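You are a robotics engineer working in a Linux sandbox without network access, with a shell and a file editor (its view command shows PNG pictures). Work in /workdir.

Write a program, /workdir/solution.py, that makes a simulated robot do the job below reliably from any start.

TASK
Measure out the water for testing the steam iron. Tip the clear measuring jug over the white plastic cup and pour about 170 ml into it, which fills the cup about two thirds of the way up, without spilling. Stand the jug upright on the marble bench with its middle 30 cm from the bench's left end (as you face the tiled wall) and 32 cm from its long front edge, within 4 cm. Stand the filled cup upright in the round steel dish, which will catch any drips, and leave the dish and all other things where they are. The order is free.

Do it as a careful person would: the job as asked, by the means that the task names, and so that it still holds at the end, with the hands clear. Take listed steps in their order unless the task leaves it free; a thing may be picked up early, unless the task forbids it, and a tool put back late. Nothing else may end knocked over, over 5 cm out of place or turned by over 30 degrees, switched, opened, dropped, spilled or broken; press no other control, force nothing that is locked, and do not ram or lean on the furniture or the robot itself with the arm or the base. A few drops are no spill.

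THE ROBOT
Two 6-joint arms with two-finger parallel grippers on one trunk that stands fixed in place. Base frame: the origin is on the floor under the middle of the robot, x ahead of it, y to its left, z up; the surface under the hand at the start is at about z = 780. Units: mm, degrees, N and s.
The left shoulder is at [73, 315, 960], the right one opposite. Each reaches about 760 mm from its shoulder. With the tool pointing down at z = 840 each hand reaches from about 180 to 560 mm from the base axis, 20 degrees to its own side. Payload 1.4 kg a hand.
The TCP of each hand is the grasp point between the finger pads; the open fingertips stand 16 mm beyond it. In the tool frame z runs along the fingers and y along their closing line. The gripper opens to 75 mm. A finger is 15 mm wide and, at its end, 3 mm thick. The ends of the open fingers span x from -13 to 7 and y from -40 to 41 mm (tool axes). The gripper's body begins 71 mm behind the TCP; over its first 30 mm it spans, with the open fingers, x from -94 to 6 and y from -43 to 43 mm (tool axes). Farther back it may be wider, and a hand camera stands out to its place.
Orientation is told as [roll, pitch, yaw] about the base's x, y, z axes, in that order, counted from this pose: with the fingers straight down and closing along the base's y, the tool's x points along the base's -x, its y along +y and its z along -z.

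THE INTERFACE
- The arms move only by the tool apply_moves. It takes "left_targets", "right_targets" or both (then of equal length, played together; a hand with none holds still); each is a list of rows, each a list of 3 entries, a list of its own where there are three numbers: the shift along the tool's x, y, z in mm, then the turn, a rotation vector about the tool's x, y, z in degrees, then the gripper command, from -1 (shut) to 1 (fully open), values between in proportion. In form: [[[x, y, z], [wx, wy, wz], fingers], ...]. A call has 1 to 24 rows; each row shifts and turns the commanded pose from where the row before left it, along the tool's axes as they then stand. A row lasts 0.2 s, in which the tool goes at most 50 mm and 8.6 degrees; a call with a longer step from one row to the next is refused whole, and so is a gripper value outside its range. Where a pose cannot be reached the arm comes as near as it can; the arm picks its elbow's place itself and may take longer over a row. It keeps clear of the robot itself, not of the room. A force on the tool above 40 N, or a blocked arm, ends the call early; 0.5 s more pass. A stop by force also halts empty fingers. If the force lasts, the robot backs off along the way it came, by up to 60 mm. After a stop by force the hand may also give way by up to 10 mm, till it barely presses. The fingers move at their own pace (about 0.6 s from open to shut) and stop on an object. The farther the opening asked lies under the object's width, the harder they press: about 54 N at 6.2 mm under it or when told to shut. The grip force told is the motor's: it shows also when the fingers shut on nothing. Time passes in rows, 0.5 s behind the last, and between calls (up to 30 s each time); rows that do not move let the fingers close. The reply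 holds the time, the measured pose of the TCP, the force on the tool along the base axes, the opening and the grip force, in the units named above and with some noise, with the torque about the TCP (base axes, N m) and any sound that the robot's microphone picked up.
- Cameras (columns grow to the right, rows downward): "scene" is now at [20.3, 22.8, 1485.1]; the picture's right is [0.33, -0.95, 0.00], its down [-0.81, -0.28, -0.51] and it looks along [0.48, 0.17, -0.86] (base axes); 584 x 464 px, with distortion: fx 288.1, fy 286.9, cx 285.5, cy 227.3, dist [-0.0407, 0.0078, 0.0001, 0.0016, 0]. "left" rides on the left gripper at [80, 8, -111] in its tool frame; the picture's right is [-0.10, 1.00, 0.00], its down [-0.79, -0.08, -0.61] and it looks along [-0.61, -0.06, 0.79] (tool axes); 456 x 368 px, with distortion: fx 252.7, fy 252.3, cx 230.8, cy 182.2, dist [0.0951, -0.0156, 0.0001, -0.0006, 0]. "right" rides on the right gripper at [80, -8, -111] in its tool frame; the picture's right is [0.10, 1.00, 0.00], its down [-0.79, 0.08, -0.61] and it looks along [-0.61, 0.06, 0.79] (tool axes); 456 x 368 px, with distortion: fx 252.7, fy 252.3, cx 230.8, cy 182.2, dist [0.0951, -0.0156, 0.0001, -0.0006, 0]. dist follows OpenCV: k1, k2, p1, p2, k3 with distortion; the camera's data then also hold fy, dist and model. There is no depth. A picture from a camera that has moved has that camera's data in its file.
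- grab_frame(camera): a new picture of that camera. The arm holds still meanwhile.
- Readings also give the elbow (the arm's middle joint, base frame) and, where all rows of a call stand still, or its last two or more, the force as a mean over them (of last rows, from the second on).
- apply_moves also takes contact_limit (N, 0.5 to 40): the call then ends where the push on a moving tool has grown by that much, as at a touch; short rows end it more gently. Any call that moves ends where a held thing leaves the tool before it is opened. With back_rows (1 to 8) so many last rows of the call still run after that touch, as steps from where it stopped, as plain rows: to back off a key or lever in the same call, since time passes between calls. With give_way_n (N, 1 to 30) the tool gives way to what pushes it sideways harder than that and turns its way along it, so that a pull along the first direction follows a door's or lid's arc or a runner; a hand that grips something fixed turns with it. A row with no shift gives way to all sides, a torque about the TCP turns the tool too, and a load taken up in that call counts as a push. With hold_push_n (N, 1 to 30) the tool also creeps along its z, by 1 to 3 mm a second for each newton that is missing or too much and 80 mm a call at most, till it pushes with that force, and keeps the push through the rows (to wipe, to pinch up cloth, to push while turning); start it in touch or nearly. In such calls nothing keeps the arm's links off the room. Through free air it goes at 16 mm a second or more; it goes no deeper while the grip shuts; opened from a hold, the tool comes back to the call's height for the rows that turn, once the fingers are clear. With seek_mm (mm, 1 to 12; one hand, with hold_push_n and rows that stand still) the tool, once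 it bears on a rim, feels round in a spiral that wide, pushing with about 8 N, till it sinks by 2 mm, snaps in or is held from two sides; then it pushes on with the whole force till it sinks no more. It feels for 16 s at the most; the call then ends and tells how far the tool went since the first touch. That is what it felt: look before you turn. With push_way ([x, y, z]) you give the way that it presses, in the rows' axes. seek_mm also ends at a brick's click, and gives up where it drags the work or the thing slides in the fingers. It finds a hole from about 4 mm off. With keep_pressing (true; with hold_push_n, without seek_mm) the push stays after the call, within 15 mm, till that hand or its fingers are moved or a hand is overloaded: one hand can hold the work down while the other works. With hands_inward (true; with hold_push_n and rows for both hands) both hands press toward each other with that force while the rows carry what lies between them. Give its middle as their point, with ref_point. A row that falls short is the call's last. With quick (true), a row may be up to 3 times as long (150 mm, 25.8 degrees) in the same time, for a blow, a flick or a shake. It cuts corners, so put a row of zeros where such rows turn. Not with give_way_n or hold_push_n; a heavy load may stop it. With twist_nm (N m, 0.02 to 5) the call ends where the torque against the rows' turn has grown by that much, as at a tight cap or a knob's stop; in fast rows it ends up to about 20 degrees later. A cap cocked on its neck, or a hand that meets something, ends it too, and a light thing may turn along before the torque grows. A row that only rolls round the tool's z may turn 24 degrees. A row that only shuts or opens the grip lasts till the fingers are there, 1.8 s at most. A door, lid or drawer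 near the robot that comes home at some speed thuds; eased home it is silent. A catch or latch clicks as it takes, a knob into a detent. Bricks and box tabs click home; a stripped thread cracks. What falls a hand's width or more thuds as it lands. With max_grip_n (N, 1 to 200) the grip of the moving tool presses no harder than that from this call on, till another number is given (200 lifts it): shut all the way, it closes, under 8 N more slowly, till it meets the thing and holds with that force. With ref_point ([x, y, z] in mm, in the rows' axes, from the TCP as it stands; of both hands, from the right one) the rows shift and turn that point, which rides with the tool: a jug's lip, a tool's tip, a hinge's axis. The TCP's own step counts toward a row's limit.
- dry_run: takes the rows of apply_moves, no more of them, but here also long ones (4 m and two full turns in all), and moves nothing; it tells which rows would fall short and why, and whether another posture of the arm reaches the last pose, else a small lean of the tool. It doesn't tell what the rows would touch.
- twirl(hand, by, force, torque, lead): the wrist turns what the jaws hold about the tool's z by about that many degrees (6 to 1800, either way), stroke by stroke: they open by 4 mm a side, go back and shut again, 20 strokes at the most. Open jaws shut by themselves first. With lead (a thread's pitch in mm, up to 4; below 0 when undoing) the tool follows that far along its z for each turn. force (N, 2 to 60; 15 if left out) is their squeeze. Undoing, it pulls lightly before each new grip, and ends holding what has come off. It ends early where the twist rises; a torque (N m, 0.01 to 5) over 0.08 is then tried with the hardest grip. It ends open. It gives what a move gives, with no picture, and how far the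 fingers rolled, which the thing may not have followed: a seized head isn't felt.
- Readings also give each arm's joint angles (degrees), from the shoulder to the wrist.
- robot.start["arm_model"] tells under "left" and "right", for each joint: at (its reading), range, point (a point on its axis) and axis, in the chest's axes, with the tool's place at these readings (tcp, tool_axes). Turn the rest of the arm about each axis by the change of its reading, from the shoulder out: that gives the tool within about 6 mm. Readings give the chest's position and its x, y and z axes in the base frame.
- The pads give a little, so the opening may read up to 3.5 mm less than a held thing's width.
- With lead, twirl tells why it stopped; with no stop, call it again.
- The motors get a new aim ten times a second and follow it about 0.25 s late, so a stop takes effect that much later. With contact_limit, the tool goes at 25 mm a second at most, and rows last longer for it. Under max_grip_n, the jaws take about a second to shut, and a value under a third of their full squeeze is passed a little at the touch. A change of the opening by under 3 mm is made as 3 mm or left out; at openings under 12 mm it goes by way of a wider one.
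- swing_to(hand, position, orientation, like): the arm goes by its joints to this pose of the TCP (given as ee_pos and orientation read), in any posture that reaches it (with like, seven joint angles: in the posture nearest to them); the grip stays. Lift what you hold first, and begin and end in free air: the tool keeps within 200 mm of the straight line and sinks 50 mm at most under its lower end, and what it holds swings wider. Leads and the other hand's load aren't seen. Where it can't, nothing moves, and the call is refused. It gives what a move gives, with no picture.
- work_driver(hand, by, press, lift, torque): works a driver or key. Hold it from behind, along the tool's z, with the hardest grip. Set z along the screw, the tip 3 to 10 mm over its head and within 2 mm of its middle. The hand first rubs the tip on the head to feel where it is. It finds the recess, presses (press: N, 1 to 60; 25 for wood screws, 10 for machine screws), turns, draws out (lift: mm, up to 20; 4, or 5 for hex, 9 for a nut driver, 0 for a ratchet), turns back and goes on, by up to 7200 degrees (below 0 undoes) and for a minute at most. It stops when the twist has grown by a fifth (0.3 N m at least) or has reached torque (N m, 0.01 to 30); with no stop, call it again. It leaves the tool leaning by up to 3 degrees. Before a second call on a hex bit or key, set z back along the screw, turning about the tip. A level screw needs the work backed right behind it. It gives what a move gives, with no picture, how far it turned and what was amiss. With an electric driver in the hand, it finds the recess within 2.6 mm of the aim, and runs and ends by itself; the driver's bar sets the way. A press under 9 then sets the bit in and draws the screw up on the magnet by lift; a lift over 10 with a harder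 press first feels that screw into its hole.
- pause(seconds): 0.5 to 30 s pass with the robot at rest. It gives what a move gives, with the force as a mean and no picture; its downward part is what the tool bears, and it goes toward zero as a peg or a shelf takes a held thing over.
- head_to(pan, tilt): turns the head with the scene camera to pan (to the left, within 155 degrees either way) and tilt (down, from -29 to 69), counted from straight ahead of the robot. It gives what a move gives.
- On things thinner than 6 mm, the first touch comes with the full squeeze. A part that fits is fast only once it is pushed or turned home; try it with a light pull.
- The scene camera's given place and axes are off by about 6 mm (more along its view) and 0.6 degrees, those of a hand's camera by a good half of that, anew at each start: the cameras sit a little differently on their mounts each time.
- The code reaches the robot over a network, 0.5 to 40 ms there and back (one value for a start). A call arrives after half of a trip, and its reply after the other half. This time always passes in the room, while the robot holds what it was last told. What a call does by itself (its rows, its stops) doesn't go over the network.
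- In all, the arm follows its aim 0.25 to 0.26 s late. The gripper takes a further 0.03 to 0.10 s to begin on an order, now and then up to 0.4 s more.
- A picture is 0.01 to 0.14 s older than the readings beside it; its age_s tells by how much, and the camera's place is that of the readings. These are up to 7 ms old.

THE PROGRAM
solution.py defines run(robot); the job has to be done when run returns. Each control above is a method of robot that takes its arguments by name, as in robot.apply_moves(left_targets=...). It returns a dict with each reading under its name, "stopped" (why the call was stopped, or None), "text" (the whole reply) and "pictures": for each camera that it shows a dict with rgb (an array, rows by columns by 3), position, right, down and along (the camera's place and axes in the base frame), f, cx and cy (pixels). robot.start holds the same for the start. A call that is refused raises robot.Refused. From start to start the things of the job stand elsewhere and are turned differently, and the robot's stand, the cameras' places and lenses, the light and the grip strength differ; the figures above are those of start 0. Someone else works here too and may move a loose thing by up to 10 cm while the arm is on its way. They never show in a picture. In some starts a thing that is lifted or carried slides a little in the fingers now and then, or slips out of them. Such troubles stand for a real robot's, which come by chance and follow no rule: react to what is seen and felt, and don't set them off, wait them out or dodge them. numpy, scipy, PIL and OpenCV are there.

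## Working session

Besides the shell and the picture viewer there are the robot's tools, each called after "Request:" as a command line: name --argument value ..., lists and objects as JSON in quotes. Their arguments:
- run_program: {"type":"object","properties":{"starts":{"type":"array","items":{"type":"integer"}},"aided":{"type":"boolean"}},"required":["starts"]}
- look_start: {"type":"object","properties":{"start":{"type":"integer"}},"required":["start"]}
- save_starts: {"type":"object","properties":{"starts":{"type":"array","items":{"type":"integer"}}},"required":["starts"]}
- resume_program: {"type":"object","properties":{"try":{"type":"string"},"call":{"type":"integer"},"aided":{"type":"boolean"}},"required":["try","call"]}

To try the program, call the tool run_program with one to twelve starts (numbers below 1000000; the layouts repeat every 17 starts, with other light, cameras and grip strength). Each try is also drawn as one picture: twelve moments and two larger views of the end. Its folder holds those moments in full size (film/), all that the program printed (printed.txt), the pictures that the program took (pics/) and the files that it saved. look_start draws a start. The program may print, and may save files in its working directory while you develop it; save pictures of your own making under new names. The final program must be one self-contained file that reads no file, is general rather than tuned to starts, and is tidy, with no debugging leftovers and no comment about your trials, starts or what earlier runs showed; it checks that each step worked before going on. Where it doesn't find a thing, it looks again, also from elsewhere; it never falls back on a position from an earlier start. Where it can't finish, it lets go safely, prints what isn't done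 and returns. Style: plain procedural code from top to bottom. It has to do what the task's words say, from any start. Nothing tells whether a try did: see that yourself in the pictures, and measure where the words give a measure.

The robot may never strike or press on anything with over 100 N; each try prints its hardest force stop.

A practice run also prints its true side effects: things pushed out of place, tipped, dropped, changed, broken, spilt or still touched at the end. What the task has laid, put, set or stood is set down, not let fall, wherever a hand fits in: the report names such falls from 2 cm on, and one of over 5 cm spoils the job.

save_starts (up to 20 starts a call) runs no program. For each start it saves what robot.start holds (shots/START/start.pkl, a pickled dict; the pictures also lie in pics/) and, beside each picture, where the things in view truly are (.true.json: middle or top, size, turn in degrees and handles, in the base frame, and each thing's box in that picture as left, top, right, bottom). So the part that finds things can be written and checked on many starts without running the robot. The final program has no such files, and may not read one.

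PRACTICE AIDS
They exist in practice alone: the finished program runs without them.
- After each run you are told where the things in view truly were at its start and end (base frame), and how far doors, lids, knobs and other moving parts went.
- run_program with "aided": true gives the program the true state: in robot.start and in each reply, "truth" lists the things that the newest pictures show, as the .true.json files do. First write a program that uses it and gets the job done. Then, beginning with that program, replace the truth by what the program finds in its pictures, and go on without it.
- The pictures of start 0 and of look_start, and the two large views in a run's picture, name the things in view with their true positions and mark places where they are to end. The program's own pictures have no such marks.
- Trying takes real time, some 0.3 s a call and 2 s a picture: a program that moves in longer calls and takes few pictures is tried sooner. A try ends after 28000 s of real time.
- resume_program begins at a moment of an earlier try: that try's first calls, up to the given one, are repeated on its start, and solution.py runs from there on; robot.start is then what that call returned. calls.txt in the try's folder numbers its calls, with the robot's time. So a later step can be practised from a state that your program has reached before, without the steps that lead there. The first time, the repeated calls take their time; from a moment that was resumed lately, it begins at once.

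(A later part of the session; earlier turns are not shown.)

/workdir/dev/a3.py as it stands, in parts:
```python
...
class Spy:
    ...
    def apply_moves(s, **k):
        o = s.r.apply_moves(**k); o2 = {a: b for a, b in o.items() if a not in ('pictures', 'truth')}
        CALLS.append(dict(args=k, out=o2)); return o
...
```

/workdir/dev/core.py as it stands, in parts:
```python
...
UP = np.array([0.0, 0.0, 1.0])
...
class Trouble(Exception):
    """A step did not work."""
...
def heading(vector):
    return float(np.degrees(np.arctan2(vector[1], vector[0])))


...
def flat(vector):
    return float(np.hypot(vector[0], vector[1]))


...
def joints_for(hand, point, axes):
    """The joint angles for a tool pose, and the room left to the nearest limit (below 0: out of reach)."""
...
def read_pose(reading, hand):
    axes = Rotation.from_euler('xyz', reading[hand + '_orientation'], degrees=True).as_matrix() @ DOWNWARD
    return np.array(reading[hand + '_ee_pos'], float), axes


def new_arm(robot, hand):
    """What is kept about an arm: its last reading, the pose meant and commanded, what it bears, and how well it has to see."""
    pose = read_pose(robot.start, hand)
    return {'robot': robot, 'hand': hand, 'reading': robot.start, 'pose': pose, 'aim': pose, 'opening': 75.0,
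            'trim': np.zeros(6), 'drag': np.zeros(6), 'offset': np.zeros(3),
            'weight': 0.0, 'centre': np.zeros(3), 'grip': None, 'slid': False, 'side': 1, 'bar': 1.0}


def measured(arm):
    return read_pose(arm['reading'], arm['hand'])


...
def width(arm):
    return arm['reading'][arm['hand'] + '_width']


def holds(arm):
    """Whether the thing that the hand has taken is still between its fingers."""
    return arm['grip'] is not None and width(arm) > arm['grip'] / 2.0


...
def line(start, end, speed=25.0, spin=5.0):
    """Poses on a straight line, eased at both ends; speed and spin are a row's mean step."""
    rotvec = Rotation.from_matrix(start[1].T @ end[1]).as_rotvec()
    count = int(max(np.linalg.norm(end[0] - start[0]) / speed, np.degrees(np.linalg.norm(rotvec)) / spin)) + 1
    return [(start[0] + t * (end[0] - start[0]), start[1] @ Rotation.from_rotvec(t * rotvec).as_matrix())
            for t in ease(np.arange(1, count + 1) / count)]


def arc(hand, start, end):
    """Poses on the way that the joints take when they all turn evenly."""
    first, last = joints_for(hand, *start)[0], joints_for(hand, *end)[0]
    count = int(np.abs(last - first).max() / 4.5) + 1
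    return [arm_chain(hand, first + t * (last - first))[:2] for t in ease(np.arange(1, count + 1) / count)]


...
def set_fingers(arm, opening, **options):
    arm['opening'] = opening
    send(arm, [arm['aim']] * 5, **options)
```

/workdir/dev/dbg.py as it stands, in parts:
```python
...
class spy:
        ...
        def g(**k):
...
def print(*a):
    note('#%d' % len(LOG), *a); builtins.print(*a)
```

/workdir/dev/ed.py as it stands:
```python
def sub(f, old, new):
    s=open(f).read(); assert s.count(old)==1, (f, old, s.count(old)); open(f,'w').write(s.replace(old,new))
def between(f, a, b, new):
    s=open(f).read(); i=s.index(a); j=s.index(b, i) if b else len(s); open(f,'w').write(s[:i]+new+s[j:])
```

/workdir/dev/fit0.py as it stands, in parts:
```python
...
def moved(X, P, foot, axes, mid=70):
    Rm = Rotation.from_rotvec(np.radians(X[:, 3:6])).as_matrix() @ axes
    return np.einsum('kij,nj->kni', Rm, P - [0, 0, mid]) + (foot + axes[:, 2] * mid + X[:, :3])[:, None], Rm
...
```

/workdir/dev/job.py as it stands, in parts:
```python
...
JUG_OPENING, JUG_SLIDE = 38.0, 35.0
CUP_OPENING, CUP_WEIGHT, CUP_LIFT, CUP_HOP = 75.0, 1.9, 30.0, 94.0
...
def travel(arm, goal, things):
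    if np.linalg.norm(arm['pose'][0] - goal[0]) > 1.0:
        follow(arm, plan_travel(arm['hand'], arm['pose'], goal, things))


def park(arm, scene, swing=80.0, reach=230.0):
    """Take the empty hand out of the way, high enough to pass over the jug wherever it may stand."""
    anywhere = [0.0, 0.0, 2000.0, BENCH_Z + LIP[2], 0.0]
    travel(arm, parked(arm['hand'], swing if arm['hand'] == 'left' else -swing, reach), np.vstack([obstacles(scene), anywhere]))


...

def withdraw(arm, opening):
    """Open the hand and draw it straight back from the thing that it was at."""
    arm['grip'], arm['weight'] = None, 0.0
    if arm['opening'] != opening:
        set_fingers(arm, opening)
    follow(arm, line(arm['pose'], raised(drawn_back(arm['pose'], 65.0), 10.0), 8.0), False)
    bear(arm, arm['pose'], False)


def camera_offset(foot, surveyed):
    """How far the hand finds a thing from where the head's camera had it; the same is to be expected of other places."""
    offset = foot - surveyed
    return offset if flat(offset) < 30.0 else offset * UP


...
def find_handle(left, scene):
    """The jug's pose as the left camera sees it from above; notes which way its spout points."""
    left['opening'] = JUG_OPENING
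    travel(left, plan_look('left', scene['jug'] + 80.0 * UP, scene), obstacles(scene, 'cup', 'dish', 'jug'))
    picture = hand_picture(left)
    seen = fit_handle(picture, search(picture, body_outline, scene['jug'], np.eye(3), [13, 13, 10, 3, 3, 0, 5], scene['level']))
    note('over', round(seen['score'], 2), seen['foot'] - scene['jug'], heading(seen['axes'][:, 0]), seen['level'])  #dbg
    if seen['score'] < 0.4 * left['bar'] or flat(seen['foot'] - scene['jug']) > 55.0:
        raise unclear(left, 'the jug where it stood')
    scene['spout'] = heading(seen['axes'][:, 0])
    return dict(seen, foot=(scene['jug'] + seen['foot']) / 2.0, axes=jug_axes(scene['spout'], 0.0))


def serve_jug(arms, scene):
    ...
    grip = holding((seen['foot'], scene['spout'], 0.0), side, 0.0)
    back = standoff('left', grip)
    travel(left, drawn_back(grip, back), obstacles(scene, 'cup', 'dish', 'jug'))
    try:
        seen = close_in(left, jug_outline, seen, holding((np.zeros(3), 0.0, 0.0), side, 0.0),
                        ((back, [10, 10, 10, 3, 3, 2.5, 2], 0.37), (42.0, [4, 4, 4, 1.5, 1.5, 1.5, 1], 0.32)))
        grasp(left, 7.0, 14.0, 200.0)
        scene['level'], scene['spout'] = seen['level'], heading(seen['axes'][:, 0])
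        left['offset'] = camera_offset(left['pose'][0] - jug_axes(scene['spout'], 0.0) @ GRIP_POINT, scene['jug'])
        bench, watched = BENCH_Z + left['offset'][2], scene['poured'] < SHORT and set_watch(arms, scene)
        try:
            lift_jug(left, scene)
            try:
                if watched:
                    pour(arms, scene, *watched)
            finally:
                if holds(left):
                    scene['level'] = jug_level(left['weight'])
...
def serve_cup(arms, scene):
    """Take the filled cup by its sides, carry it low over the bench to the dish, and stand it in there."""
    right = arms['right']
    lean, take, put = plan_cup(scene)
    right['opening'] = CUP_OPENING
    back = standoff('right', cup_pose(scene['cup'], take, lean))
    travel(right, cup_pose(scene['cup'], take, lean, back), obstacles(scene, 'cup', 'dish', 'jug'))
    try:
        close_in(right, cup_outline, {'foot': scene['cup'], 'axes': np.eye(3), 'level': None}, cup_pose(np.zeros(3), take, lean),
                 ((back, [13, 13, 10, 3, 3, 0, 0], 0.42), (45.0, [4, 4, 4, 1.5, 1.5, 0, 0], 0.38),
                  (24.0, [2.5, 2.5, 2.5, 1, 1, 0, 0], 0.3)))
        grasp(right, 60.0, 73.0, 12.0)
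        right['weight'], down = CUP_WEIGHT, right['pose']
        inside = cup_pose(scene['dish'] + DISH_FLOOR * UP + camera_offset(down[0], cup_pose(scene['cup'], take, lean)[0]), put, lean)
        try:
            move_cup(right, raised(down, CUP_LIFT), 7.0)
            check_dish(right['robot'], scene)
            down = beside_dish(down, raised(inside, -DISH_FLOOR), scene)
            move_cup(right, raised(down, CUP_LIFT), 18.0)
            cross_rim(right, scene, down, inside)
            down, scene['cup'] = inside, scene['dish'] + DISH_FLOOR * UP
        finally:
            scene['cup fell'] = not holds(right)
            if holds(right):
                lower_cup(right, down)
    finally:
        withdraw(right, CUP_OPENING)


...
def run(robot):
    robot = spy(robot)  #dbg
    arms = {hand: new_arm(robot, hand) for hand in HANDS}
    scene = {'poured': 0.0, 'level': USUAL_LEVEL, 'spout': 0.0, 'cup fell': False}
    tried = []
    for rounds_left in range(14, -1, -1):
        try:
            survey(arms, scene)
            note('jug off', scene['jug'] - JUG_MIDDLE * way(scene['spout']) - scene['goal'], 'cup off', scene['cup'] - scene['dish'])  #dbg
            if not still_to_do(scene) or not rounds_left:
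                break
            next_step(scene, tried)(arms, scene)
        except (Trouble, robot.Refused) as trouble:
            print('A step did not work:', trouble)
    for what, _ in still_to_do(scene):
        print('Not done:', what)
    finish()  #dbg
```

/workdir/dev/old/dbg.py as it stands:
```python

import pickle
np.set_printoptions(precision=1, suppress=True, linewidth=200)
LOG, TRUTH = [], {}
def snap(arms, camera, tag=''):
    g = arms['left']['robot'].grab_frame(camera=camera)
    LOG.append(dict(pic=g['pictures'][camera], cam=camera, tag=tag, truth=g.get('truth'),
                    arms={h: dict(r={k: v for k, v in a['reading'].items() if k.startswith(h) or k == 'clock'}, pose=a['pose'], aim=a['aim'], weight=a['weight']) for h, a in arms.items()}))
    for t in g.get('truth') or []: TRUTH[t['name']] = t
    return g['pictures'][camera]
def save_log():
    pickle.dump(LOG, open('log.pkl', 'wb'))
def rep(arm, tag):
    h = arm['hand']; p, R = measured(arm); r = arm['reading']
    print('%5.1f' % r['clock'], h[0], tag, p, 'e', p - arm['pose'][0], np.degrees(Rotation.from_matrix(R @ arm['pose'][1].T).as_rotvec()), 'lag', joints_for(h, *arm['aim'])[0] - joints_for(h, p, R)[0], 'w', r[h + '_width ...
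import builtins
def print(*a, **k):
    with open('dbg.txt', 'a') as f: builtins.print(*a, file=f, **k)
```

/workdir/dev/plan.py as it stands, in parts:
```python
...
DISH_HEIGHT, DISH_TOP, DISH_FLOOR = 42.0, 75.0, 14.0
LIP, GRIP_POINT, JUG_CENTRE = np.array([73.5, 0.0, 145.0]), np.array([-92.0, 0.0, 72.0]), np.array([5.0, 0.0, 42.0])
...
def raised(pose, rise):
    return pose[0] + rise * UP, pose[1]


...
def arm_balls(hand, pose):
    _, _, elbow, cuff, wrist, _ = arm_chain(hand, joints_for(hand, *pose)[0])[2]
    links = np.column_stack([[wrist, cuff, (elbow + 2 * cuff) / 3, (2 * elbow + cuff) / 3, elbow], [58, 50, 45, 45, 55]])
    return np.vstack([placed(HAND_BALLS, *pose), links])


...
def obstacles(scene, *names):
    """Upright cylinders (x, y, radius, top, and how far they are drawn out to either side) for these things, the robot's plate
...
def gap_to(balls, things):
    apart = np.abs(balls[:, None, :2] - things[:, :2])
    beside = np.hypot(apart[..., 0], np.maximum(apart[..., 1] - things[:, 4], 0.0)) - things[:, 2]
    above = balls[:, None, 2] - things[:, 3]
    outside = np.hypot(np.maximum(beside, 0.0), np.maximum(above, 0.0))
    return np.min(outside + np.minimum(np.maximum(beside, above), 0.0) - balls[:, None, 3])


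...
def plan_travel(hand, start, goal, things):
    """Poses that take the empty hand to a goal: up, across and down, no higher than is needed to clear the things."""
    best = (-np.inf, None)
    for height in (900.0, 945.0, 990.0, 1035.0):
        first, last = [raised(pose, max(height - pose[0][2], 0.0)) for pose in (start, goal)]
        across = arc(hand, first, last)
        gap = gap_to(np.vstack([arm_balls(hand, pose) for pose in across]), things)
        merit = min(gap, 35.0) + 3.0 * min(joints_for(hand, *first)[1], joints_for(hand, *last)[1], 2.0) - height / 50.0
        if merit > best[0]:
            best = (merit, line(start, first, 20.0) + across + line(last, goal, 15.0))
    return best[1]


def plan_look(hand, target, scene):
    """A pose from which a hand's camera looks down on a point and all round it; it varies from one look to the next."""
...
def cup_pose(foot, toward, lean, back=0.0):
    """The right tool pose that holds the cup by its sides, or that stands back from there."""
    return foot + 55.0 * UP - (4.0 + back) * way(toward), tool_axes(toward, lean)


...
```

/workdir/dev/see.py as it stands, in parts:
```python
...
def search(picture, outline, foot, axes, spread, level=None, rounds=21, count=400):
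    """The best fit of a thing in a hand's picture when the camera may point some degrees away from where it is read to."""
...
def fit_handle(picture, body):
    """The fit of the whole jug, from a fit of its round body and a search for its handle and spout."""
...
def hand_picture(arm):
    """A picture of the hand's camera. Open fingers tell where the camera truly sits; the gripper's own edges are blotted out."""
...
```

```bash
cd /workdir/dev; cat see.py
```

```text
# ---------------------------------------------------------------- seeing

JUG_FOOT, JUG_TOP, JUG_WALL, JUG_FLOOR = 48.1, 58.7, 1.8, 4.0
SPOUT_REACH, SPOUT_WIDTH, USUAL_LEVEL = 12.0, 17.5, 80.0
HANDLE_LINE = np.vstack([[[-60.0, 131.5], [-68.0, 131.5], [-75.7, 131.5], [-82.6, 130.2], [-88.8, 126.1], [-92.9, 119.9]],
                         np.linspace([-94.2, 113.0], [-91.5, 32.0], 10)])
HANDLE_THICK, HANDLE_WIDE, HANDLE_ROUND = 4.8, 10.0, 3.0
# Corners of a finger (from its inner face) and of the gripper's body, in the tool's axes.
FINGER = np.array([[8.2, 25.0, -62.0], [3.7, 7.0, -4.0], [3.7, 3.7, 17.0], [-14.2, 1.0, 14.0], [-34.0, -1.3, -38.0],
                   [5.0, 0.0, -70.0], [5.0, 27.0, -70.0]])
GRIPPER_BODY = np.array([[x, y, z] for x, z in ((10.0, -66.0), (30.0, -85.0)) for y in (-45.0, 45.0)])


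def study(picture):
    """A picture without its distortion, as maps of lightness, of tint toward teal and of edge directions, from blurred to sharp."""
    lens = np.array([[picture['f'], 0.0, picture['cx']], [0.0, picture['fy'], picture['cy']], [0.0, 0.0, 1.0]])
    maps = cv2.initUndistortRectifyMap(lens, np.array(picture['dist'], float), None, lens, picture['rgb'].shape[1::-1], cv2.CV_32FC1)
    logs = np.log(cv2.GaussianBlur(picture['rgb'].astype(np.float32), (0, 0), 0.6) + 12.0)
    inside = cv2.erode(cv2.remap(np.ones_like(logs[..., 0]), *maps, cv2.INTER_NEAREST), np.ones((3, 3)))
    logs = cv2.remap(logs, *maps, cv2.INTER_LINEAR, borderMode=cv2.BORDER_REPLICATE)
    gx, gy = cv2.Sobel(logs, -1, 1, 0) / 8.0, cv2.Sobel(logs, -1, 0, 1) / 8.0
    xx, xy, yy = (gx * gx).mean(axis=2), (gx * gy).mean(axis=2), (gy * gy).mean(axis=2)
    usual = xx + yy + cv2.GaussianBlur(xx + yy, (0, 0), 2.0) + 15.0 * np.percentile((xx + yy)[inside > 0], 25) + 0.004 ** 2
    edges = np.dstack([1.5 * (yy - xx) / usual, -3.0 * xy / usual, inside]) * inside[..., None]
    return {'position': np.array(picture['position'], float),
            'lens': lens @ np.array([picture['right'], picture['down'], picture['along']]),
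            'edges': [cv2.GaussianBlur(edges, (0, 0), blur) for blur in (3.0, 1.6, 0.6)],
            'light': logs.mean(axis=2), 'teal': logs[..., 1:].mean(axis=2) - logs[..., 0]}


def project(picture, points):
    """The pixels (column, row) of points in the base frame."""
    points = np.asarray(points, np.float32)
    camera = np.column_stack([picture['lens'], -picture['lens'] @ picture['position']])
    return cv2.perspectiveTransform(points.reshape(-1, 1, 3), camera).reshape(*points.shape[:-1], 2)


def sample(image, pixels, outside=0.0):
    return cv2.remap(image, pixels, None, cv2.INTER_LINEAR, borderValue=(outside,) * 4)


def circle(radius, height, first=0.0, last=360.0, count=36):
    angles = np.radians(np.linspace(first, last, count + 1))
    return np.column_stack([radius * np.cos(angles), radius * np.sin(angles), height + 0.0 * angles])


def pieces_of(curves):
    return np.concatenate([np.stack([curve[:-1], curve[1:]], axis=1) for curve in curves])


def flanks(foot, top, height, eye, count):
    """The two sides of a tapered vessel as the eye sees them, and the near arc of its foot."""
    spread = np.degrees(np.arccos(np.clip((foot + (top - foot) * eye[2] / height) / flat(eye), -1.0, 1.0)))
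    first, last = heading(eye) - spread, heading(eye) + spread
    sides = [np.linspace(foot * way(angle), top * way(angle) + height * UP, count + 1) for angle in (first, last)]
    return sides + [circle(foot, 0.5, first, last, count)]


def jug_radius(height):
    return JUG_FOOT + (JUG_TOP - JUG_FOOT) * height / LIP[2]


# Each outline is a list of curves in the thing's own axes, as seen from an eye given in those axes.

def cup_outline(eye):
    half = 180.0 if eye[2] > CUP_HEIGHT else 75.0
    rim = circle(CUP_TOP - 0.8, CUP_HEIGHT, heading(eye) - half, heading(eye) + half, int(half / 5.0))
    return [rim] + flanks(CUP_FOOT, CUP_TOP, CUP_HEIGHT - 3.0, eye, 10)


def near_cup_outline(eye):
    """From close above, both edges of the cup's rim show."""
    rim = [circle(radius, CUP_HEIGHT - 0.5, count=30) for radius in (34.5, 38.0)]
    return rim + flanks(CUP_FOOT, CUP_TOP - 0.5, CUP_HEIGHT - 3.0, eye, 10)


def dish_outline(eye):
    return [circle(DISH_TOP - 1.0, DISH_HEIGHT - 3.5), circle(63.5, DISH_FLOOR, heading(eye) + 80.0, heading(eye) + 280.0, 20)]


def body_outline(eye):
    return [circle(JUG_TOP, LIP[2], count=60)] + flanks(JUG_FOOT, JUG_TOP, LIP[2], eye, 16)


def water_outline(eye, level):
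    """The edge of the water in the upright jug; from below, the water itself bends the far half out of place."""
    half = 180.0 if eye[2] > level else 72.0
    return [circle(jug_radius(level) - JUG_WALL, level, heading(eye) - half, heading(eye) + half, int(half / 5.0))]


def jug_outline(eye):
    spout = SPOUT_REACH * np.exp(-(np.linspace(-180.0, 180.0, 61) / SPOUT_WIDTH) ** 2)
    centre = np.insert(HANDLE_LINE, 1, 0.0, axis=1)
    along = np.gradient(centre, axis=0)
    outward, normal = np.cross(along, [0.0, 1.0, 0.0]), np.cross(along, eye - centre)
    outward, normal = [vectors / np.linalg.norm(vectors, axis=1, keepdims=True) for vectors in (outward, normal)]
    facing = np.sign(np.sum(normal * outward, axis=1, keepdims=True))
    offset = (HANDLE_ROUND * normal + (HANDLE_THICK - HANDLE_ROUND) * facing * outward
              + (HANDLE_WIDE - HANDLE_ROUND) * np.sign(normal * [0.0, 1.0, 0.0]))
    floor = [circle(JUG_FOOT - 2.4, JUG_FLOOR, heading(eye) - 70.0, heading(eye) + 70.0, 12)] if eye[2] < USUAL_LEVEL else []
    return [circle(JUG_TOP + spout, LIP[2], -180.0, 180.0, 60), centre + offset, centre - offset] + body_outline(eye)[1:] + floor


# What the head's camera looks for, the fit from which a scan has found it, and the fit from which no further look is needed.
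OUTLINES = {'dish': dish_outline, 'cup': cup_outline, 'jug': body_outline}
FOUND = {'dish': 0.5, 'cup': 0.36, 'jug': 0.35}
SURE = {'dish': 0.3, 'cup': 0.42, 'jug': 0.43}


def agreement(picture, pieces, sharpness):
    """How well placed pieces of outline lie along the picture's edges, from -1 to 1, and the share of them that is in view."""
    ends = project(picture, pieces)
    dx, dy = np.moveaxis(ends[..., 1, :] - ends[..., 0, :], -1, 0)
    edges = sample(picture['edges'][sharpness], (ends[..., 0, :] + ends[..., 1, :]) / 2.0)
    along = (edges[..., 0] * (dx * dx - dy * dy) + edges[..., 1] * 2.0 * dx * dy) / (dx * dx + dy * dy + 1e-9)
    return along.mean(axis=1), edges[..., 2].mean(axis=1)


def fit(picture, outline, foot, axes, spread, level=None, rounds=18, count=240):
    """The pose near the given one at which an outline lies best on the picture's edges, found by narrowing random tries.

    spread holds what may be expected of the shifts (mm) and turns (degrees) in the base frame, and of the jug's water level.
    """
    random, middle = RANDOM, np.array([0.0, 0.0, 60.0])
    mean, scatter = np.zeros(7), np.eye(7)
    for step in range(rounds + 1):
        tries = np.vstack([mean, random.multivariate_normal(mean, scatter, count * (step < rounds))])
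        changes = tries * spread
        turned = Rotation.from_rotvec(changes[:, 3:6], degrees=True).as_matrix() @ axes
        feet = foot + axes @ middle + changes[:, :3] - turned @ middle
        eye = (picture['position'] - feet[0]) @ turned[0]
        water = water_outline(eye, level) if level else []
        pieces = pieces_of(outline(eye) + water)
        pieces = (pieces.reshape(-1, 3) @ turned.transpose(0, 2, 1) + feet[:, None]).reshape(len(feet), -1, 2, 3)
        if level:
            pieces[:, 1 - len(water[0]):] += (turned[:, :, 2] * changes[:, 6:])[:, None, None]
        scores, shown = agreement(picture, pieces, min(3 * step // rounds, 2))
        best = tries[np.argsort(0.002 * np.sum(tries ** 2, axis=1) - scores)[:count // 8]]
        mean, scatter = best.mean(axis=0), 0.3 * scatter + 0.7 * (best - mean).T @ (best - mean) / len(best)
    return {'foot': feet[0], 'axes': turned[0], 'level': level and level + changes[0, 6], 'score': scores[0] / max(shown[0], 0.55)}


def best_of(fits):
    return max(fits, key=lambda found: found['score'])


def search(picture, outline, foot, axes, spread, level=None, rounds=21, count=400):
    """The best fit of a thing in a hand's picture when the camera may point some degrees away from where it is read to."""
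    camera = picture['position']
    sight, eye = foot + 60.0 * UP - camera, (camera - foot) @ axes
    across = way(heading(sight) + 90.0)
    angles = np.array(list(itertools.product(np.arange(-11.0, 11.1, 0.8), repeat=2)))
    turns = Rotation.from_rotvec(angles @ [across, np.cross(sight, across) / np.linalg.norm(sight)], degrees=True).as_matrix()
    pieces = pieces_of(outline(eye) + (water_outline(eye, level) if level else [])) @ axes.T + foot - camera
    scores = agreement(picture, pieces @ turns.transpose(0, 2, 1)[:, None] + camera, 0)[0]
    fits = [fit(picture, outline, foot, axes, spread, level, rounds, count)]
    for _ in range(3):
        best = np.argmax(scores)
        swung = camera + turns[best] @ (foot - camera), turns[best] @ axes
        fits.append(fit(picture, outline, *swung, np.multiply(spread, 0.7), level, rounds, count))
        scores[np.linalg.norm(angles - angles[best], axis=1) < 2.5] = -1.0
    note('[%s]' % ' '.join('%.2f' % f['score'] for f in fits), end=' ')  #dbg
    return best_of(fits)


def fit_handle(picture, body):
    """The fit of the whole jug, from a fit of its round body and a search for its handle and spout."""
    turns = [body['axes'] @ turn(UP, angle) for angle in range(0, 360, 3)]
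    pieces = [pieces_of(jug_outline((picture['position'] - body['foot']) @ axes)) @ axes.T + body['foot'] for axes in turns]
    scores = agreement(picture, np.array(pieces), 1)[0]
    peaks = [k for k in np.argsort(-scores) if scores[k] >= max(scores[k - 1], scores[(k + 1) % len(scores)])]
    return best_of([fit(picture, jug_outline, body['foot'], turns[k], [3, 3, 3, 1.5, 1.5, 3, 2], body['level'], 12, 160)
                    for k in peaks[:3]])


def hand_picture(arm):
    """A picture of the hand's camera. Open fingers tell where the camera truly sits; the gripper's own edges are blotted out."""
    picture, pose = study(arm['robot'].grab_frame(camera=arm['hand'])['pictures'][arm['hand']]), measured(arm)
    fingers = [(FINGER + [0.0, width(arm) / 2.0, 0.0]) * [1.0, side, 1.0] for side in (1.0, -1.0)]
    if width(arm) > 30.0:
        edges = [np.linspace(finger[k], finger[k + 1], 9) for finger in fingers for k in (0, 1, 3)]
        found = fit(picture, lambda eye: edges, *pose, [2.5, 2.5, 2.5, 0, 0, 0, 0], None, 12, 160)
        if found['score'] > 0.45:
            picture['position'] = picture['position'] + pose[0] - found['foot']
    free = np.ones(picture['light'].shape, np.float32)
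    for corners in fingers + [GRIPPER_BODY]:
        cv2.fillConvexPoly(free, cv2.convexHull(project(picture, pose[0] + corners @ pose[1].T).astype(np.int32)), 0.0)
    picture['edges'] = [edges * cv2.erode(free, np.ones((7, 7)))[..., None] for edges in picture['edges']]
    return picture


def find_bench(picture):
    """The bench's front left corner, where two long edges of its light top meet, the heading of its depth and the jug's goal.

    The result is empty if no such corner shows.
    """
    cell, half = 5.0, 260
    x, y = np.meshgrid(*[cell * np.arange(-half, half + 1)] * 2, indexing='ij')
    plan = sample(picture['light'], project(picture, np.dstack([x, y, np.full(x.shape, BENCH_Z)])), np.nan)
    brightest, best, bench = np.nanpercentile(plan, 95), 0.5, {}
    for depth in np.arange(-80.0, 80.1, 1.0):
        turned = cv2.warpAffine(plan, cv2.getRotationMatrix2D((half, half), -depth, 1.0), plan.shape, borderValue=np.nan)
        light = np.clip((turned - brightest + 1.1) / 0.4, 0.0, 1.0)
        front = np.clip((np.roll(turned, -1, 0) - np.roll(turned, 1, 0)) / 0.25, -1.0, 1.0) * np.roll(light, -2, 0)
        end = np.clip((np.roll(turned, 1, 1) - np.roll(turned, -1, 1)) / 0.25, -1.0, 1.0) * np.roll(light, 2, 1)
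        front = cv2.blur(np.nan_to_num(front), (160, 1), anchor=(159, 0), borderType=cv2.BORDER_CONSTANT)
        end = cv2.blur(np.nan_to_num(end), (1, 140), anchor=(0, 0), borderType=cv2.BORDER_CONSTANT)
        scores = (np.maximum(front, 0.0) * np.maximum(end, 0.0))[half:]
        ahead, aside = np.unravel_index(np.argmax(scores), scores.shape)
        if scores[ahead, aside] > best:
            best, corner = scores[ahead, aside], cell * (ahead * way(depth) + (aside - half) * way(depth + 90.0)) + BENCH_Z * UP
            goal = corner + GOAL_FROM_FRONT * way(depth) + GOAL_FROM_END * way(depth - 90.0)
            bench = {'corner': corner, 'depth': depth, 'goal': goal}
    return bench


def likeness(picture, name, feet, turned, level):
    """From 0 to 1: whether the jug's water, the inside of the cup or the wall of the dish is as dark and tinted as it should be."""
    round_cup = np.vstack([circle(48.0, CUP_HEIGHT, 70.0, 290.0), circle(42.0, 0.0, -110.0, 110.0)])
    part, beside, light, teal = {
        'jug': (circle(40.0, level), circle(72.0, level), -0.27, 0.04),
        'cup': (circle(34.0, 78.0, 130.0, 230.0), round_cup, -0.27, -0.06),
        'dish': (circle(69.0, 26.0, 100.0, 260.0), circle(50.0, DISH_FLOOR), -0.8, -0.08)}[name]
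    part, beside = [project(picture, ring[::2] @ turned.transpose(0, 2, 1) + feet[:, None]) for ring in (part, beside)]
    shares = [(np.median(sample(picture[kind], part), axis=1) - np.percentile(sample(picture[kind], beside), rank, axis=1)) / usual
              for kind, rank, usual in (('light', 70, light), ('teal', 50, teal))]
    return np.prod(np.interp(shares, [0.0, 0.5, 1.8, 2.6], [0.0, 1.0, 1.0, 0.0]), axis=0)


def scan(picture, name, places, level):
    """The best fit of the jug, the cup or the dish standing at one of these places; None if it isn't seen there."""
    outline, water = OUTLINES[name], level if name == 'jug' else None
    eyes = picture['position'] - places
    turned = Rotation.from_euler('z', np.arctan2(eyes[:, 1], eyes[:, 0])[:, None]).as_matrix()
    alike = likeness(picture, name, places, turned, level)
    kept = np.argsort(-alike)[:1500]
    pieces = pieces_of(outline(np.array([np.median(np.hypot(eyes[kept, 0], eyes[kept, 1])), 0.0, eyes[0, 2]])))
    scores = alike[kept] * agreement(picture, pieces @ turned[kept].transpose(0, 2, 1)[:, None] + places[kept, None, None], 1)[0]
    fits = []
    for _ in range(3):
        best = kept[np.argmax(scores)]
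        found = fit(picture, outline, places[best], turned[best], [5, 5, 1.5, 0, 0, 0, 8], water, 9, 120)
        fits.append(dict(found, score=found['score'] * likeness(picture, name, found['foot'][None], turned[best][None], level)[0]))
        scores[np.linalg.norm(places[kept] - places[best], axis=1) < 25.0] = -1.0
    return best_of(fits) if best_of(fits)['score'] > FOUND[name] else None


def in_place(picture, name, place, level):
    """The fit of a thing where it was last known to stand, though it is partly hidden or looks odd there; None if it isn't there."""
    spread, enough = (2, 0.25) if name == 'dish' else (6, 0.45)
    found = fit(picture, OUTLINES[name], place, np.eye(3), [spread, spread, 0, 0, 0, 0, 4], level if name == 'jug' else None)
    return found if found['score'] > enough and flat(found['foot'] - place) < 4.0 * spread else None


def cup_inside(height):
    return CUP_FOOT - 1.5 + (CUP_TOP - CUP_FOOT) * height / CUP_HEIGHT


def waterline(picture, cup):
    """The height of the water in the cup, where its far wall turns darker and more teal; 0 if none shows."""
    eye = (picture['position'] - cup['foot']) @ cup['axes']
    angles, heights = np.radians(heading(eye) + np.arange(110.0, 251.0, 2.5))[:, None], np.arange(0.0, 95.0, 0.5)
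    wall = np.dstack([cup_inside(heights) * np.cos(angles), cup_inside(heights) * np.sin(angles), heights + 0.0 * angles])
    at_rim = wall + (eye - wall) * ((CUP_HEIGHT - heights) / (eye[2] - heights))[:, None]
    shown = cv2.erode(np.uint8(np.hypot(at_rim[..., 0], at_rim[..., 1]) < CUP_TOP - 2.5), np.ones((1, 13))) * (heights > 14.0)
    pixels = project(picture, wall @ cup['axes'].T + cup['foot'])
    kernel = np.concatenate([np.ones(8), [0.0], -np.ones(8)])[None] / 8.0
    teal, light = [np.sum(np.tanh(cv2.filter2D(sample(picture[kind], pixels), -1, kernel) / usual) * shown, axis=0)
                   / np.maximum(shown.sum(axis=0), 15) for kind, usual in (('teal', 0.04), ('light', -0.1))]
    steps = np.sqrt(np.maximum(teal, 0.0) * np.maximum(light, 0.0))
    note('wl %.2f' % steps.max(), end=' ')  #dbg
    return float(heights[np.argmax(steps)]) if steps.max() > 0.38 else 0.0
```

```bash
cd /workdir; grep -H "WIDTH 6\|WIDTH 7" runs/*/dbg.txt | cut -c1-120; echo; grep -l "cup has slid" runs/*/printed.txt; echo; python - <<'E'
import glob,re
for f in sorted(glob.glob('/workdir/runs/*/replies.txt')):
    prev=None
    for l in open(f):
        w=re.search(r'right_width: ([\d.]+)',l); g=re.search(r'right_gripper_force: ([\d.-]+)',l)
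        if not w: continue
        if "'serve_cup', 'withdraw', 'set_fingers'" in l and prev and float(prev[0])>71: print(f.split('/')[3], prev, w[1], g[1])
        prev=(w[1],g[1])
E
```

```text
runs/047_start1/dbg.txt:WIDTH 69.20 71.80 11.20 [2.1 1.  4.2]
runs/047_start15/dbg.txt:WIDTH 70.10 72.60 12.90 [ 0.1 -0.7 -1.7]
runs/056_start15/dbg.txt:WIDTH 70.10 72.60 14.90 [-1.3 -2.2 -4.9]
runs/056_start16/dbg.txt:WIDTH 68.60 71.60 9.50 [-0.7  0.2 -1.4]
runs/059_start43/dbg.txt:WIDTH 69.40 72.20 11.30 [0.4 0.7 3.5]
runs/059_start44/dbg.txt:WIDTH 69.20 72.00 12.30 [-0.2 -1.5 -4.1]
runs/059_start44/dbg.txt:WIDTH 69.20 71.70 8.40 [0.9 1.3 4.7]
runs/061_start52/dbg.txt:WIDTH 68.90 71.40 11.70 [0.7 0.8 0.4]
runs/061_start54/dbg.txt:WIDTH 69.30 71.90 9.50 [-0.4  2.2  3.9]
runs/061_start54/dbg.txt:WIDTH 69.70 71.90 11.20 [-1.3 -1.1 -0. ]
runs/061_start57/dbg.txt:WIDTH 70.40 73.10 10.20 [ 0.7  0.5 -0.9]
runs/061_start57/dbg.txt:WIDTH 69.40 71.70 11.00 [2.9 1.  4.1]
runs/064_start63/dbg.txt:WIDTH 69.50 72.20 11.60 [1.9 1.8 1.2]
runs/064_start67/dbg.txt:WIDTH 69.10 71.50 12.30 [0.  1.7 0.5]
runs/070_start131/dbg.txt:WIDTH 68.90 71.30 11.90 [-0.3 -1.5 -4.4]
runs/071_start144/dbg.txt:WIDTH 69.00 71.40 14.00 [-0.4 -1.  -3.5]
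runs/071_start154/dbg.txt:WIDTH 69.40 71.70 12.30 [-0.3  1.5  2.8]
runs/071_start154/dbg.txt:WIDTH 69.00 71.70 12.70 [ 1.4  0.1 -0.4]
runs/078_start205/dbg.txt:WIDTH 69.70 72.90 14.20 [0.4 0.9 0.9]

runs/056_start15/printed.txt
runs/059_start44/printed.txt
runs/061_start52/printed.txt
runs/061_start54/printed.txt
runs/061_start57/printed.txt
runs/064_start63/printed.txt
runs/064_start67/printed.txt
runs/068_start120/printed.txt
runs/069_start124/printed.txt
runs/070_start131/printed.txt
runs/071_start144/printed.txt
runs/071_start154/printed.txt
runs/072_start208/printed.txt
runs/078_start205/printed.txt

047_start1 ('71.8', '11.8') 75.0 0.1
047_start15 ('72.6', '13.0') 74.9 0.2
056_start15 ('72.6', '15.2') 74.9 0.0
056_start16 ('71.8', '11.3') 75.0 0.1
059_start43 ('71.8', '11.1') 74.9 0.1
059_start44 ('72.0', '12.4') 75.0 0.1
061_start52 ('71.4', '11.5') 75.0 0.0
061_start54 ('71.9', '10.6') 75.0 0.1
061_start54 ('71.9', '11.3') 75.0 0.0
061_start57 ('73.1', '10.2') 75.1 0.0
061_start57 ('71.7', '11.8') 75.1 0.1
064_start63 ('72.2', '11.1') 75.0 0.0
064_start67 ('71.5', '12.2') 75.0 0.0
070_start131 ('71.3', '11.2') 74.9 0.1
071_start144 ('71.4', '14.5') 75.0 0.0
071_start154 ('71.7', '12.1') 74.6 0.5
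071_start154 ('71.7', '12.5') 75.0 0.0
078_start205 ('72.9', '13.8') 72.9 13.6
```

```bash
cd /workdir; sed -n 200,222p runs/078_start205/calls.txt; grep -n "322.9\|320.9" runs/078_start205/calls.txt; ls runs/*/log.pkl | wc -l; df -h /workdir | tail -1
```

```text
200 315.6 s pause
201 316.7 s apply_moves
202 318.3 s apply_moves
203 319.8 s apply_moves
204 320.9 s apply_moves
205 322.9 s apply_moves
206 325.6 s apply_moves
207 326.4 s swing_to
208 331.8 s apply_moves
209 334.9 s apply_moves
210 335.9 s head_to
211 336.0 s grab_frame
212 342.3 s apply_moves
213 344.1 s apply_moves
214 345.1 s head_to
215 345.1 s grab_frame
216 350.9 s apply_moves
217 352.6 s apply_moves
218 353.8 s head_to
219 353.9 s grab_frame
220 359.7 s apply_moves
221 361.4 s apply_moves
222 362.9 s head_to
204:204 320.9 s apply_moves
205:205 322.9 s apply_moves
160
/dev/vda        252G  7.3G   74G   9% /
```

```bash
cd /workdir; cat > solution.py <<'E'
def run(robot):
    def go(tag, f, n=5, **k):
        r = robot.apply_moves(right_targets=[[[0, 0, 0], [0, 0, 0], f]] * n, **k)
        print(tag, r['clock'], r['right_width'], r['right_gripper_force'], r['stopped'], '|', r['text'][-200:].replace('\n', ' | ') if tag == 'open' else '')
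        return r
    print(robot.start['right_width'], robot.start['right_gripper_force'])
    go('open', 1.0)
    go('open again', 1.0)
    go('open, one row', 1.0, 1)
    go('open, limit lifted', 1.0, max_grip_n=200)
    go('shut 12', -1.0, max_grip_n=12)
    go('open', 1.0)
    go('shut 12', -1.0, max_grip_n=12)
    go('0.99', 0.99)
    go('shut 12', -1.0, max_grip_n=12)
    go('open', 1.0)
    go('shut 3', -1.0, 10, max_grip_n=3)
    go('open', 1.0)
    go('shut 25', -1.0, max_grip_n=25)
    go('open', 1.0)
E
```

```text
(no output)
```

Request:
resume_program --try "078_start205" --call 204

```text
start 205: the program ran to its end; ended at 343 s after 14 calls; force stops 0; side effects: filler beaker is still touched; picture: runs/079_start205/film.png
truly, at the start (base frame, mm): measuring jug middle [568.0, 210.0, 852.0], turned -138.0 degrees; plastic cup middle [414.0, 42.0, 830.0], turned 167.0 degrees; marble bench top top [810.0, 110.0, 780.0], turned -90.0 degrees; screw dish top [514.0, -225.0, 794.0], turned -90.0 degrees; steel parts dish middle [514.0, -225.0, 801.0], turned -90.0 degrees
truly, at the end (base frame, mm): measuring jug middle [777.0, 200.0, 852.0], turned -74.0 degrees; plastic cup middle [474.0, -89.0, 830.0], turned 140.0 degrees; marble bench top top [810.0, 110.0, 780.0], turned -90.0 degrees; steel parts dish middle [514.0, -225.0, 801.0], turned -90.0 degrees
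truly, parts that move: large fibre router front antenna turns from 4 (shut) to 95 (open) degrees: 4.4 at the start, 4.4 to 4.4 on the way, 4.4 at the end
72.9 13.9
open 322.9 72.9 13.7 None | 1204.9] | right joints allow a turn about the tool's z of: [120.0, -120.0] | chest position: [-0.2, 0.0, 959.9] | chest axes: [[1.0, 0.0, 0.0], [0.0, 1.0, 0.0], [0.0, 0.0, 1.0]] | head pan, tilt: [-6.1, 44.9]
open again 324.4 72.9 14.0 None | 
open, one row 325.1 72.9 14.1 None | 
open, limit lifted 326.7 72.9 13.8 None | 
shut 12 328.2 72.9 14.0 None | 
open 329.7 72.9 13.3 None | 1204.9] | right joints allow a turn about the tool's z of: [120.0, -120.0] | chest position: [-0.2, 0.0, 959.9] | chest axes: [[1.0, 0.0, 0.0], [0.0, 1.0, 0.0], [0.0, 0.0, 1.0]] | head pan, tilt: [-6.1, 44.9]
shut 12 331.3 72.9 13.6 None | 
0.99 332.8 72.9 14.5 None | 
shut 12 334.3 72.9 13.4 None | 
open 335.9 72.9 14.0 None | 1204.9] | right joints allow a turn about the tool's z of: [120.0, -120.0] | chest position: [-0.2, 0.0, 959.9] | chest axes: [[1.0, 0.0, 0.0], [0.0, 1.0, 0.0], [0.0, 0.0, 1.0]] | head pan, tilt: [-6.1, 44.9]
shut 3 338.4 73.1 5.8 None | 
open 339.9 75.0 0.0 None | 1204.9] | right joints allow a turn about the tool's z of: [120.0, -120.0] | chest position: [-0.2, 0.0, 959.9] | chest axes: [[1.0, 0.0, 0.0], [0.0, 1.0, 0.0], [0.0, 0.0, 1.0]] | head pan, tilt: [-6.1, 44.9]
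shut 25 341.6 72.7 24.8 None | 
open 343.2 75.0 0.0 None | 1204.9] | right joints allow a turn about the tool's z of: [120.0, -120.0] | chest position: [-0.2, 0.0, 959.9] | chest axes: [[1.0, 0.0, 0.0], [0.0, 1.0, 0.0], [0.0, 0.0, 1.0]] | head pan, tilt: [-6.1, 44.9]
```

```bash
cd /workdir/dev; cp old/final_072.py ../solution.py; cat > push.py <<'E'
import pickle, glob, numpy as np, sys
rows=[]
for f in sorted(glob.glob('/workdir/runs/*/log.pkl')):
    n=f.split('/')[3]
    if int(n[:3])<int(sys.argv[1]): continue
    L=pickle.load(open(f,'rb'))
    if not L or not L[0]['truth']: continue
    def T(l,name):
        t={x['name']:x for x in l['truth'] or []}.get(name); return t and (np.array(t['centre']),t['yaw'])
    out=[]
    for i in range(1,len(L)):
        if 'close_in' in L[i]['tag']:
            name='measuring jug' if 'jug' in L[i]['tag'] else 'plastic cup'
            a,b=T(L[i-1],name),T(L[i],name)
            if a and b and np.linalg.norm(a[0]-b[0])>2.5: out.append((i,name[-3:],a[0][:2].tolist(),(b[0]-a[0]).tolist(),b[1]-a[1]))
    rows.append(n)
    if out: print(n,out)
print(len(rows))
E
timeout 550 python push.py 40
```

```text
046_start11 [(31, 'cup', [512.0, -300.0], [12.0, 7.0, 0.0], 3.0)]
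078_start205 [(37, 'jug', [736.0, 209.0], [19.0, -14.0, 0.0], 14.0)]
132
```

```bash
cd /workdir/dev; python - <<'E'
import glob,re,numpy as np
J=[];C=[]
num=lambda s:[float(x) for x in re.findall(r'-?\d+\.?\d*',s)]
for f in sorted(glob.glob('/workdir/runs/0[5-7]*/dbg.txt')):
    t=open(f).read(); n=f.split('/')[3]
    m=re.search(r'POURED.*offset \[(.*?)\]',t)
    if m: J.append((n,num(m[1])))
    cup=None
    for l in t.split('\n'):
        if l.startswith('scan cup'):
            v=re.findall(r'\(\[(.*?)\]\), \((.*?)\)',l)
            if v: cup=num(max(v,key=lambda x:float(x[1]))[0])
        if ' r grasp ' in l and cup:
            g=num(re.search(r'grasp \[(.*?)\]',l)[1]); h=np.arctan2(g[1]+300,g[0]-60)
            C.append((n,np.round(np.array(g)+[4*np.cos(h),4*np.sin(h),-55]-cup,0).tolist())); break
for name,X in (('jug',J),('cup',C)):
    a=np.array([x[1] for x in X]); fl=np.hypot(a[:,0],a[:,1])
    print(name,len(a),'mean',a.mean(0).round(1),'sd',a.std(0).round(1),'zero',[(x[0]) for x,f in zip(X,fl) if f==0],'\n top',[(X[k]) for k in np.argsort(-fl)[:8]])
d=dict(J); both=np.array([d[n][:2]+c[:2] for n,c in C if n in d and any(d[n][:2])]); print(np.corrcoef(both.T).round(2))
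E
```

```text
jug 90 mean [-3.9 -1.4  7. ] sd [8.3 8.8 7. ] zero ['057_start30', '064_start64', '078_start205'] 
 top [('070_start131', [-20.5, 16.2, 17.9]), ('065_start81', [-22.0, 7.8, 12.7]), ('070_start126', [-20.0, -11.3, 11.2]), ('071_start154', [-22.4, -2.4, 17.8]), ('071_start38', [-5.4, -21.6, 6.0]), ('059_start38', [-3.4, -21.3, 6.1]), ('057_start38', [-3.5, -20.7, -0.6]), ('065_start98', [-18.1, 10.4, 11.6])]
cup 90 mean [-4.  -1.1  5.6] sd [7.4 7.2 9.8] zero [] 
 top [('078_start205', [-25.0, 7.0, 8.0]), ('064_start64', [-24.0, 9.0, 24.0]), ('057_start27', [-10.0, 22.0, 23.0]), ('071_start38', [1.0, -21.0, -5.0]), ('057_start34', [-13.0, -16.0, 6.0]), ('057_start30', [-16.0, 13.0, 21.0]), ('057_start38', [-0.0, -20.0, -7.0]), ('059_start36', [-15.0, -10.0, -0.0])]
[[1.   0.03 0.54 0.12]
 [0.03 1.   0.26 0.74]
 [0.54 0.26 1.   0.05]
 [0.12 0.74 0.05 1.  ]]
```

```bash
cd /workdir/dev; cat mk.sh; cat > /tmp/rep.py <<'E'
import sys,pickle; sys.path.insert(0,'/workdir/dev')
exec(open('/workdir/dev/core.py').read()+open('/workdir/dev/plan.py').read())
def note(*a,**k): pass
np.set_printoptions(precision=1,suppress=True)
L=pickle.load(open('/workdir/runs/078_start205/log.pkl','rb'))
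start=read_pose(L[36]['arms']['left']['r'],'left'); goal=read_pose(L[37]['arms']['left']['r'],'left')
print(start[0],goal[0],heading(goal[1][:,2]))
sc={'jug':np.array([771.2,223.5,780]),'spout':73.3,'cup':np.array([442.7,28.8,780]),'dish':np.array([540,-233,780.])}
true=dict(sc,jug=np.array([737.5,214.8,800]),spout=76)
for name,s in (('scene',sc),('corrected',dict(sc,jug=np.array([746,216,780.])))):
  for height in (900.0, 945.0, 990.0, 1035.0):
    first, last = [raised(pose, max(height - pose[0][2], 0.0)) for pose in (start, goal)]
    across = arc('left', first, last); balls=np.vstack([arm_balls('left', pose) for pose in across])
    gap = gap_to(balls, obstacles(s,'jug'))
    down=np.vstack([arm_balls('left', pose) for pose in line(last,goal,15)])
    print(name,height,'gap %.0f true %.0f down true %.0f room %.1f'%(gap,gap_to(balls,obstacles(true,'jug')),gap_to(down,obstacles(true,'jug')),joints_for('left', *last)[1]), 'merit %.1f'%(min(gap, 35.0) + 3.0 * min(joints_for('left', *first)[1], joints_for('left', *last)[1], 2.0) - height / 50.0))
E
python /tmp/rep.py
```

```text
#!/bin/bash
# mk.sh [final]
cd /workdir/dev
if [ "$1" = final ]; then cat head.py core.py plan.py see.py job.py | grep -v '#dbg$' > ../solution.py
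else cat core.py plan.py see.py dbg.py job.py > ../solution.py; fi
python -m py_compile ../solution.py && wc -l ../solution.py
[652.7 233.1 982.1] [663.3 155.7 864.6] -16.606417762932995
scene 900.0 gap 20 true -16 down true 11 room 60.6 merit 8.4
scene 945.0 gap 35 true -5 down true 11 room 55.8 merit 21.9
scene 990.0 gap 57 true 24 down true 11 room 48.7 merit 21.2
scene 1035.0 gap 97 true 70 down true 11 room 39.4 merit 20.3
corrected 900.0 gap -4 true -16 down true 11 room 60.6 merit -16.3
corrected 945.0 gap 16 true -5 down true 11 room 55.8 merit 2.9
corrected 990.0 gap 45 true 24 down true 11 room 48.7 merit 21.2
corrected 1035.0 gap 91 true 70 down true 11 room 39.4 merit 20.3
```

```bash
cd /workdir; python - <<'E'
import glob,re,numpy as np
R={'left':[], 'right':[]}
for f in sorted(glob.glob('/workdir/runs/*/replies.txt')):
    for l in open(f):
        if "'withdraw', 'set_fingers'" in l:
            h='left' if 'serve_jug' in l else 'right'
            R[h].append((abs(float(re.search(h+r'_gripper_force: ([\d.-]+)',l)[1])), float(re.search(h+r'_width: ([\d.]+)',l)[1]), f.split('/')[3]))
for h in R: print(h,len(R[h]),sorted(R[h])[-5:], sorted(x[1] for x in R[h])[:4])
E
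cd dev; for f in core plan see job; do cp $f.py old/${f}_ctx10a.py; done
python - <<'E'
from ed import *
sub('plan.py', """        merit = min(gap, 35.0) + 3.0 * min(joints_for(hand, *first)[1], joints_for(hand, *last)[1], 2.0) - height / 50.0
""", """        room = min(joints_for(hand, *first)[1], joints_for(hand, *last)[1], 2.0)
        merit = 0.75 * min(gap, 35.0) + 0.25 * min(gap, 70.0) + 3.0 * room - height / 50.0
""")
sub('plan.py', "no higher than is needed to clear the things.", "no higher than is needed to clear the things well.")
sub('job.py', '''def withdraw(arm, opening):
    """Open the hand and draw it straight back from the thing that it was at."""
    arm['grip'], arm['weight'] = None, 0.0
    if arm['opening'] != opening:
        set_fingers(arm, opening)
''', '''def let_go(arm, opening):
    """Open the hand. The gripper may leave out a small opening; then the grip is eased or tightened, and opened once more."""
    for force in (3.0, 25.0, 2.0, 35.0, 12.0):
        set_fingers(arm, opening)
        if abs(arm['reading'][arm['hand'] + '_gripper_force']) < 2.5:
            return
        note('STUCK', width(arm), arm['reading'][arm['hand'] + '_gripper_force'])  #dbg
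        set_fingers(arm, 0.0, max_grip_n=force)
    raise Trouble('the %s hand does not open' % arm['hand'])


def withdraw(arm, opening):
    """Open the hand and draw it straight back from the thing that it was at."""
    if arm['opening'] != opening:
        let_go(arm, opening)
    arm['grip'], arm['weight'] = None, 0.0
''')
sub('job.py', '''def camera_offset(foot, surveyed):
    """How far the hand finds a thing from where the head's camera had it; the same is to be expected of other places."""
    offset = foot - surveyed
    return offset if flat(offset) < 30.0 else offset * UP
''', '''def camera_offset(foot, surveyed, most):
    """How far the hand finds a thing from where the head's camera had it; the same is to be expected of other places.

    A thing that is farther off than most is taken to have been moved.
    """
    offset = foot - surveyed
    return offset if flat(offset) < most else offset * UP
''')
sub('job.py', "@ GRIP_POINT, scene['jug'])\n        bench", "@ GRIP_POINT, scene['jug'], 50.0)\n        bench")
sub('job.py', """        inside = cup_pose(scene['dish'] + DISH_FLOOR * UP + camera_offset(down[0], cup_pose(scene['cup'], take, lean)[0]), put, lean)
""", """        offset = camera_offset(down[0], cup_pose(scene['cup'], take, lean)[0], 34.0)
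        inside = cup_pose(scene['dish'] + DISH_FLOOR * UP + offset, put, lean)
""")
sub('job.py', '''    """The jug's pose as the left camera sees it from above; notes which way its spout points."""
    left['opening'] = JUG_OPENING
    travel(left, plan_look('left', scene['jug'] + 80.0 * UP, scene), obstacles(scene, 'cup', 'dish', 'jug'))
    picture = hand_picture(left)
    seen = fit_handle(picture, search(picture, body_outline, scene['jug'], np.eye(3), [13, 13, 10, 3, 3, 0, 5], scene['level']))
''', '''    """The jug's pose as the left camera sees it from above; notes which way its spout points."""
    left['opening'], expected = JUG_OPENING, scene['jug'] + left['offset'] * [1.0, 1.0, 0.0]
    travel(left, plan_look('left', expected + 80.0 * UP, scene), obstacles(scene, 'cup', 'dish', 'jug'))
    picture = hand_picture(left)
    seen = fit_handle(picture, search(picture, body_outline, expected, np.eye(3), [13, 13, 10, 3, 3, 0, 5], scene['level']))
''')
sub('job.py', "foot=(scene['jug'] + seen['foot']) / 2.0", "foot=(expected + seen['foot']) / 2.0")
sub('job.py', """            print('A step did not work:', trouble)
""", """            print('A step did not work:', trouble)
            if any(holds(arm) for arm in arms.values()):
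                break
""")
E
./mk.sh; grep -n "flat(seen\['foot'\] - scene\['jug'\])" job.py
```

```text
left 131 [(0.2, 37.8, '046_start9'), (0.2, 37.8, '057_start26'), (0.2, 37.8, '059_start44'), (0.2, 38.3, '064_start59'), (0.3, 37.8, '047_start15')] [37.4, 37.4, 37.4, 37.4]
right 130 [(0.5, 74.6, '071_start154'), (0.6, 74.5, '071_start188'), (0.6, 74.7, '064_start60'), (0.7, 74.6, '059_start36'), (13.6, 72.9, '078_start205')] [72.9, 74.4, 74.5, 74.5]
1353 ../solution.py
313:    if seen['score'] < 0.4 * left['bar'] or flat(seen['foot'] - scene['jug']) > 55.0:
```

```bash
cd /workdir/dev; python - <<'E'
from ed import *
sub('job.py', "flat(seen['foot'] - scene['jug']) > 55.0", "flat(seen['foot'] - expected) > 55.0")
E
./mk.sh; cat >> ../solution.py <<'E'


def run(robot):
    robot = spy(robot)
    arm = new_arm(robot, 'right')
    arm['opening'], arm['grip'], arm['slid'] = 0.0, 69.7, True
    withdraw(arm, CUP_OPENING)
    print('after', width(arm), measured(arm)[0])
    park(arm, {})
    robot.grab_frame(camera='scene')
E
```

```text
1353 ../solution.py
```

Request:
resume_program --try "078_start205" --call 204

```text
start 205: the program ran to its end; ended at 338 s after 8 calls; force stops 0; side effects: none; picture: runs/080_start205/film.png
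truly, at the start (base frame, mm): measuring jug middle [568.0, 210.0, 852.0], turned -138.0 degrees; plastic cup middle [414.0, 42.0, 830.0], turned 167.0 degrees; marble bench top top [810.0, 110.0, 780.0], turned -90.0 degrees; screw dish top [514.0, -225.0, 794.0], turned -90.0 degrees; steel parts dish middle [514.0, -225.0, 801.0], turned -90.0 degrees
truly, at the end (base frame, mm): measuring jug middle [777.0, 200.0, 852.0], turned -74.0 degrees; plastic cup middle [474.0, -89.0, 830.0], turned 140.0 degrees; marble bench top top [810.0, 110.0, 780.0], turned -90.0 degrees; screw dish top [514.0, -225.0, 794.0], turned -90.0 degrees
after 75.0 [ 409.9 -117.1  872.1]
```

```bash
cd /workdir/dev; ./mk.sh; cat ../runs/080_start205/dbg.txt
```

```text
1353 ../solution.py
STUCK 72.90 13.70
#0 after 75.00 [ 409.9 -117.1  872.1]
```

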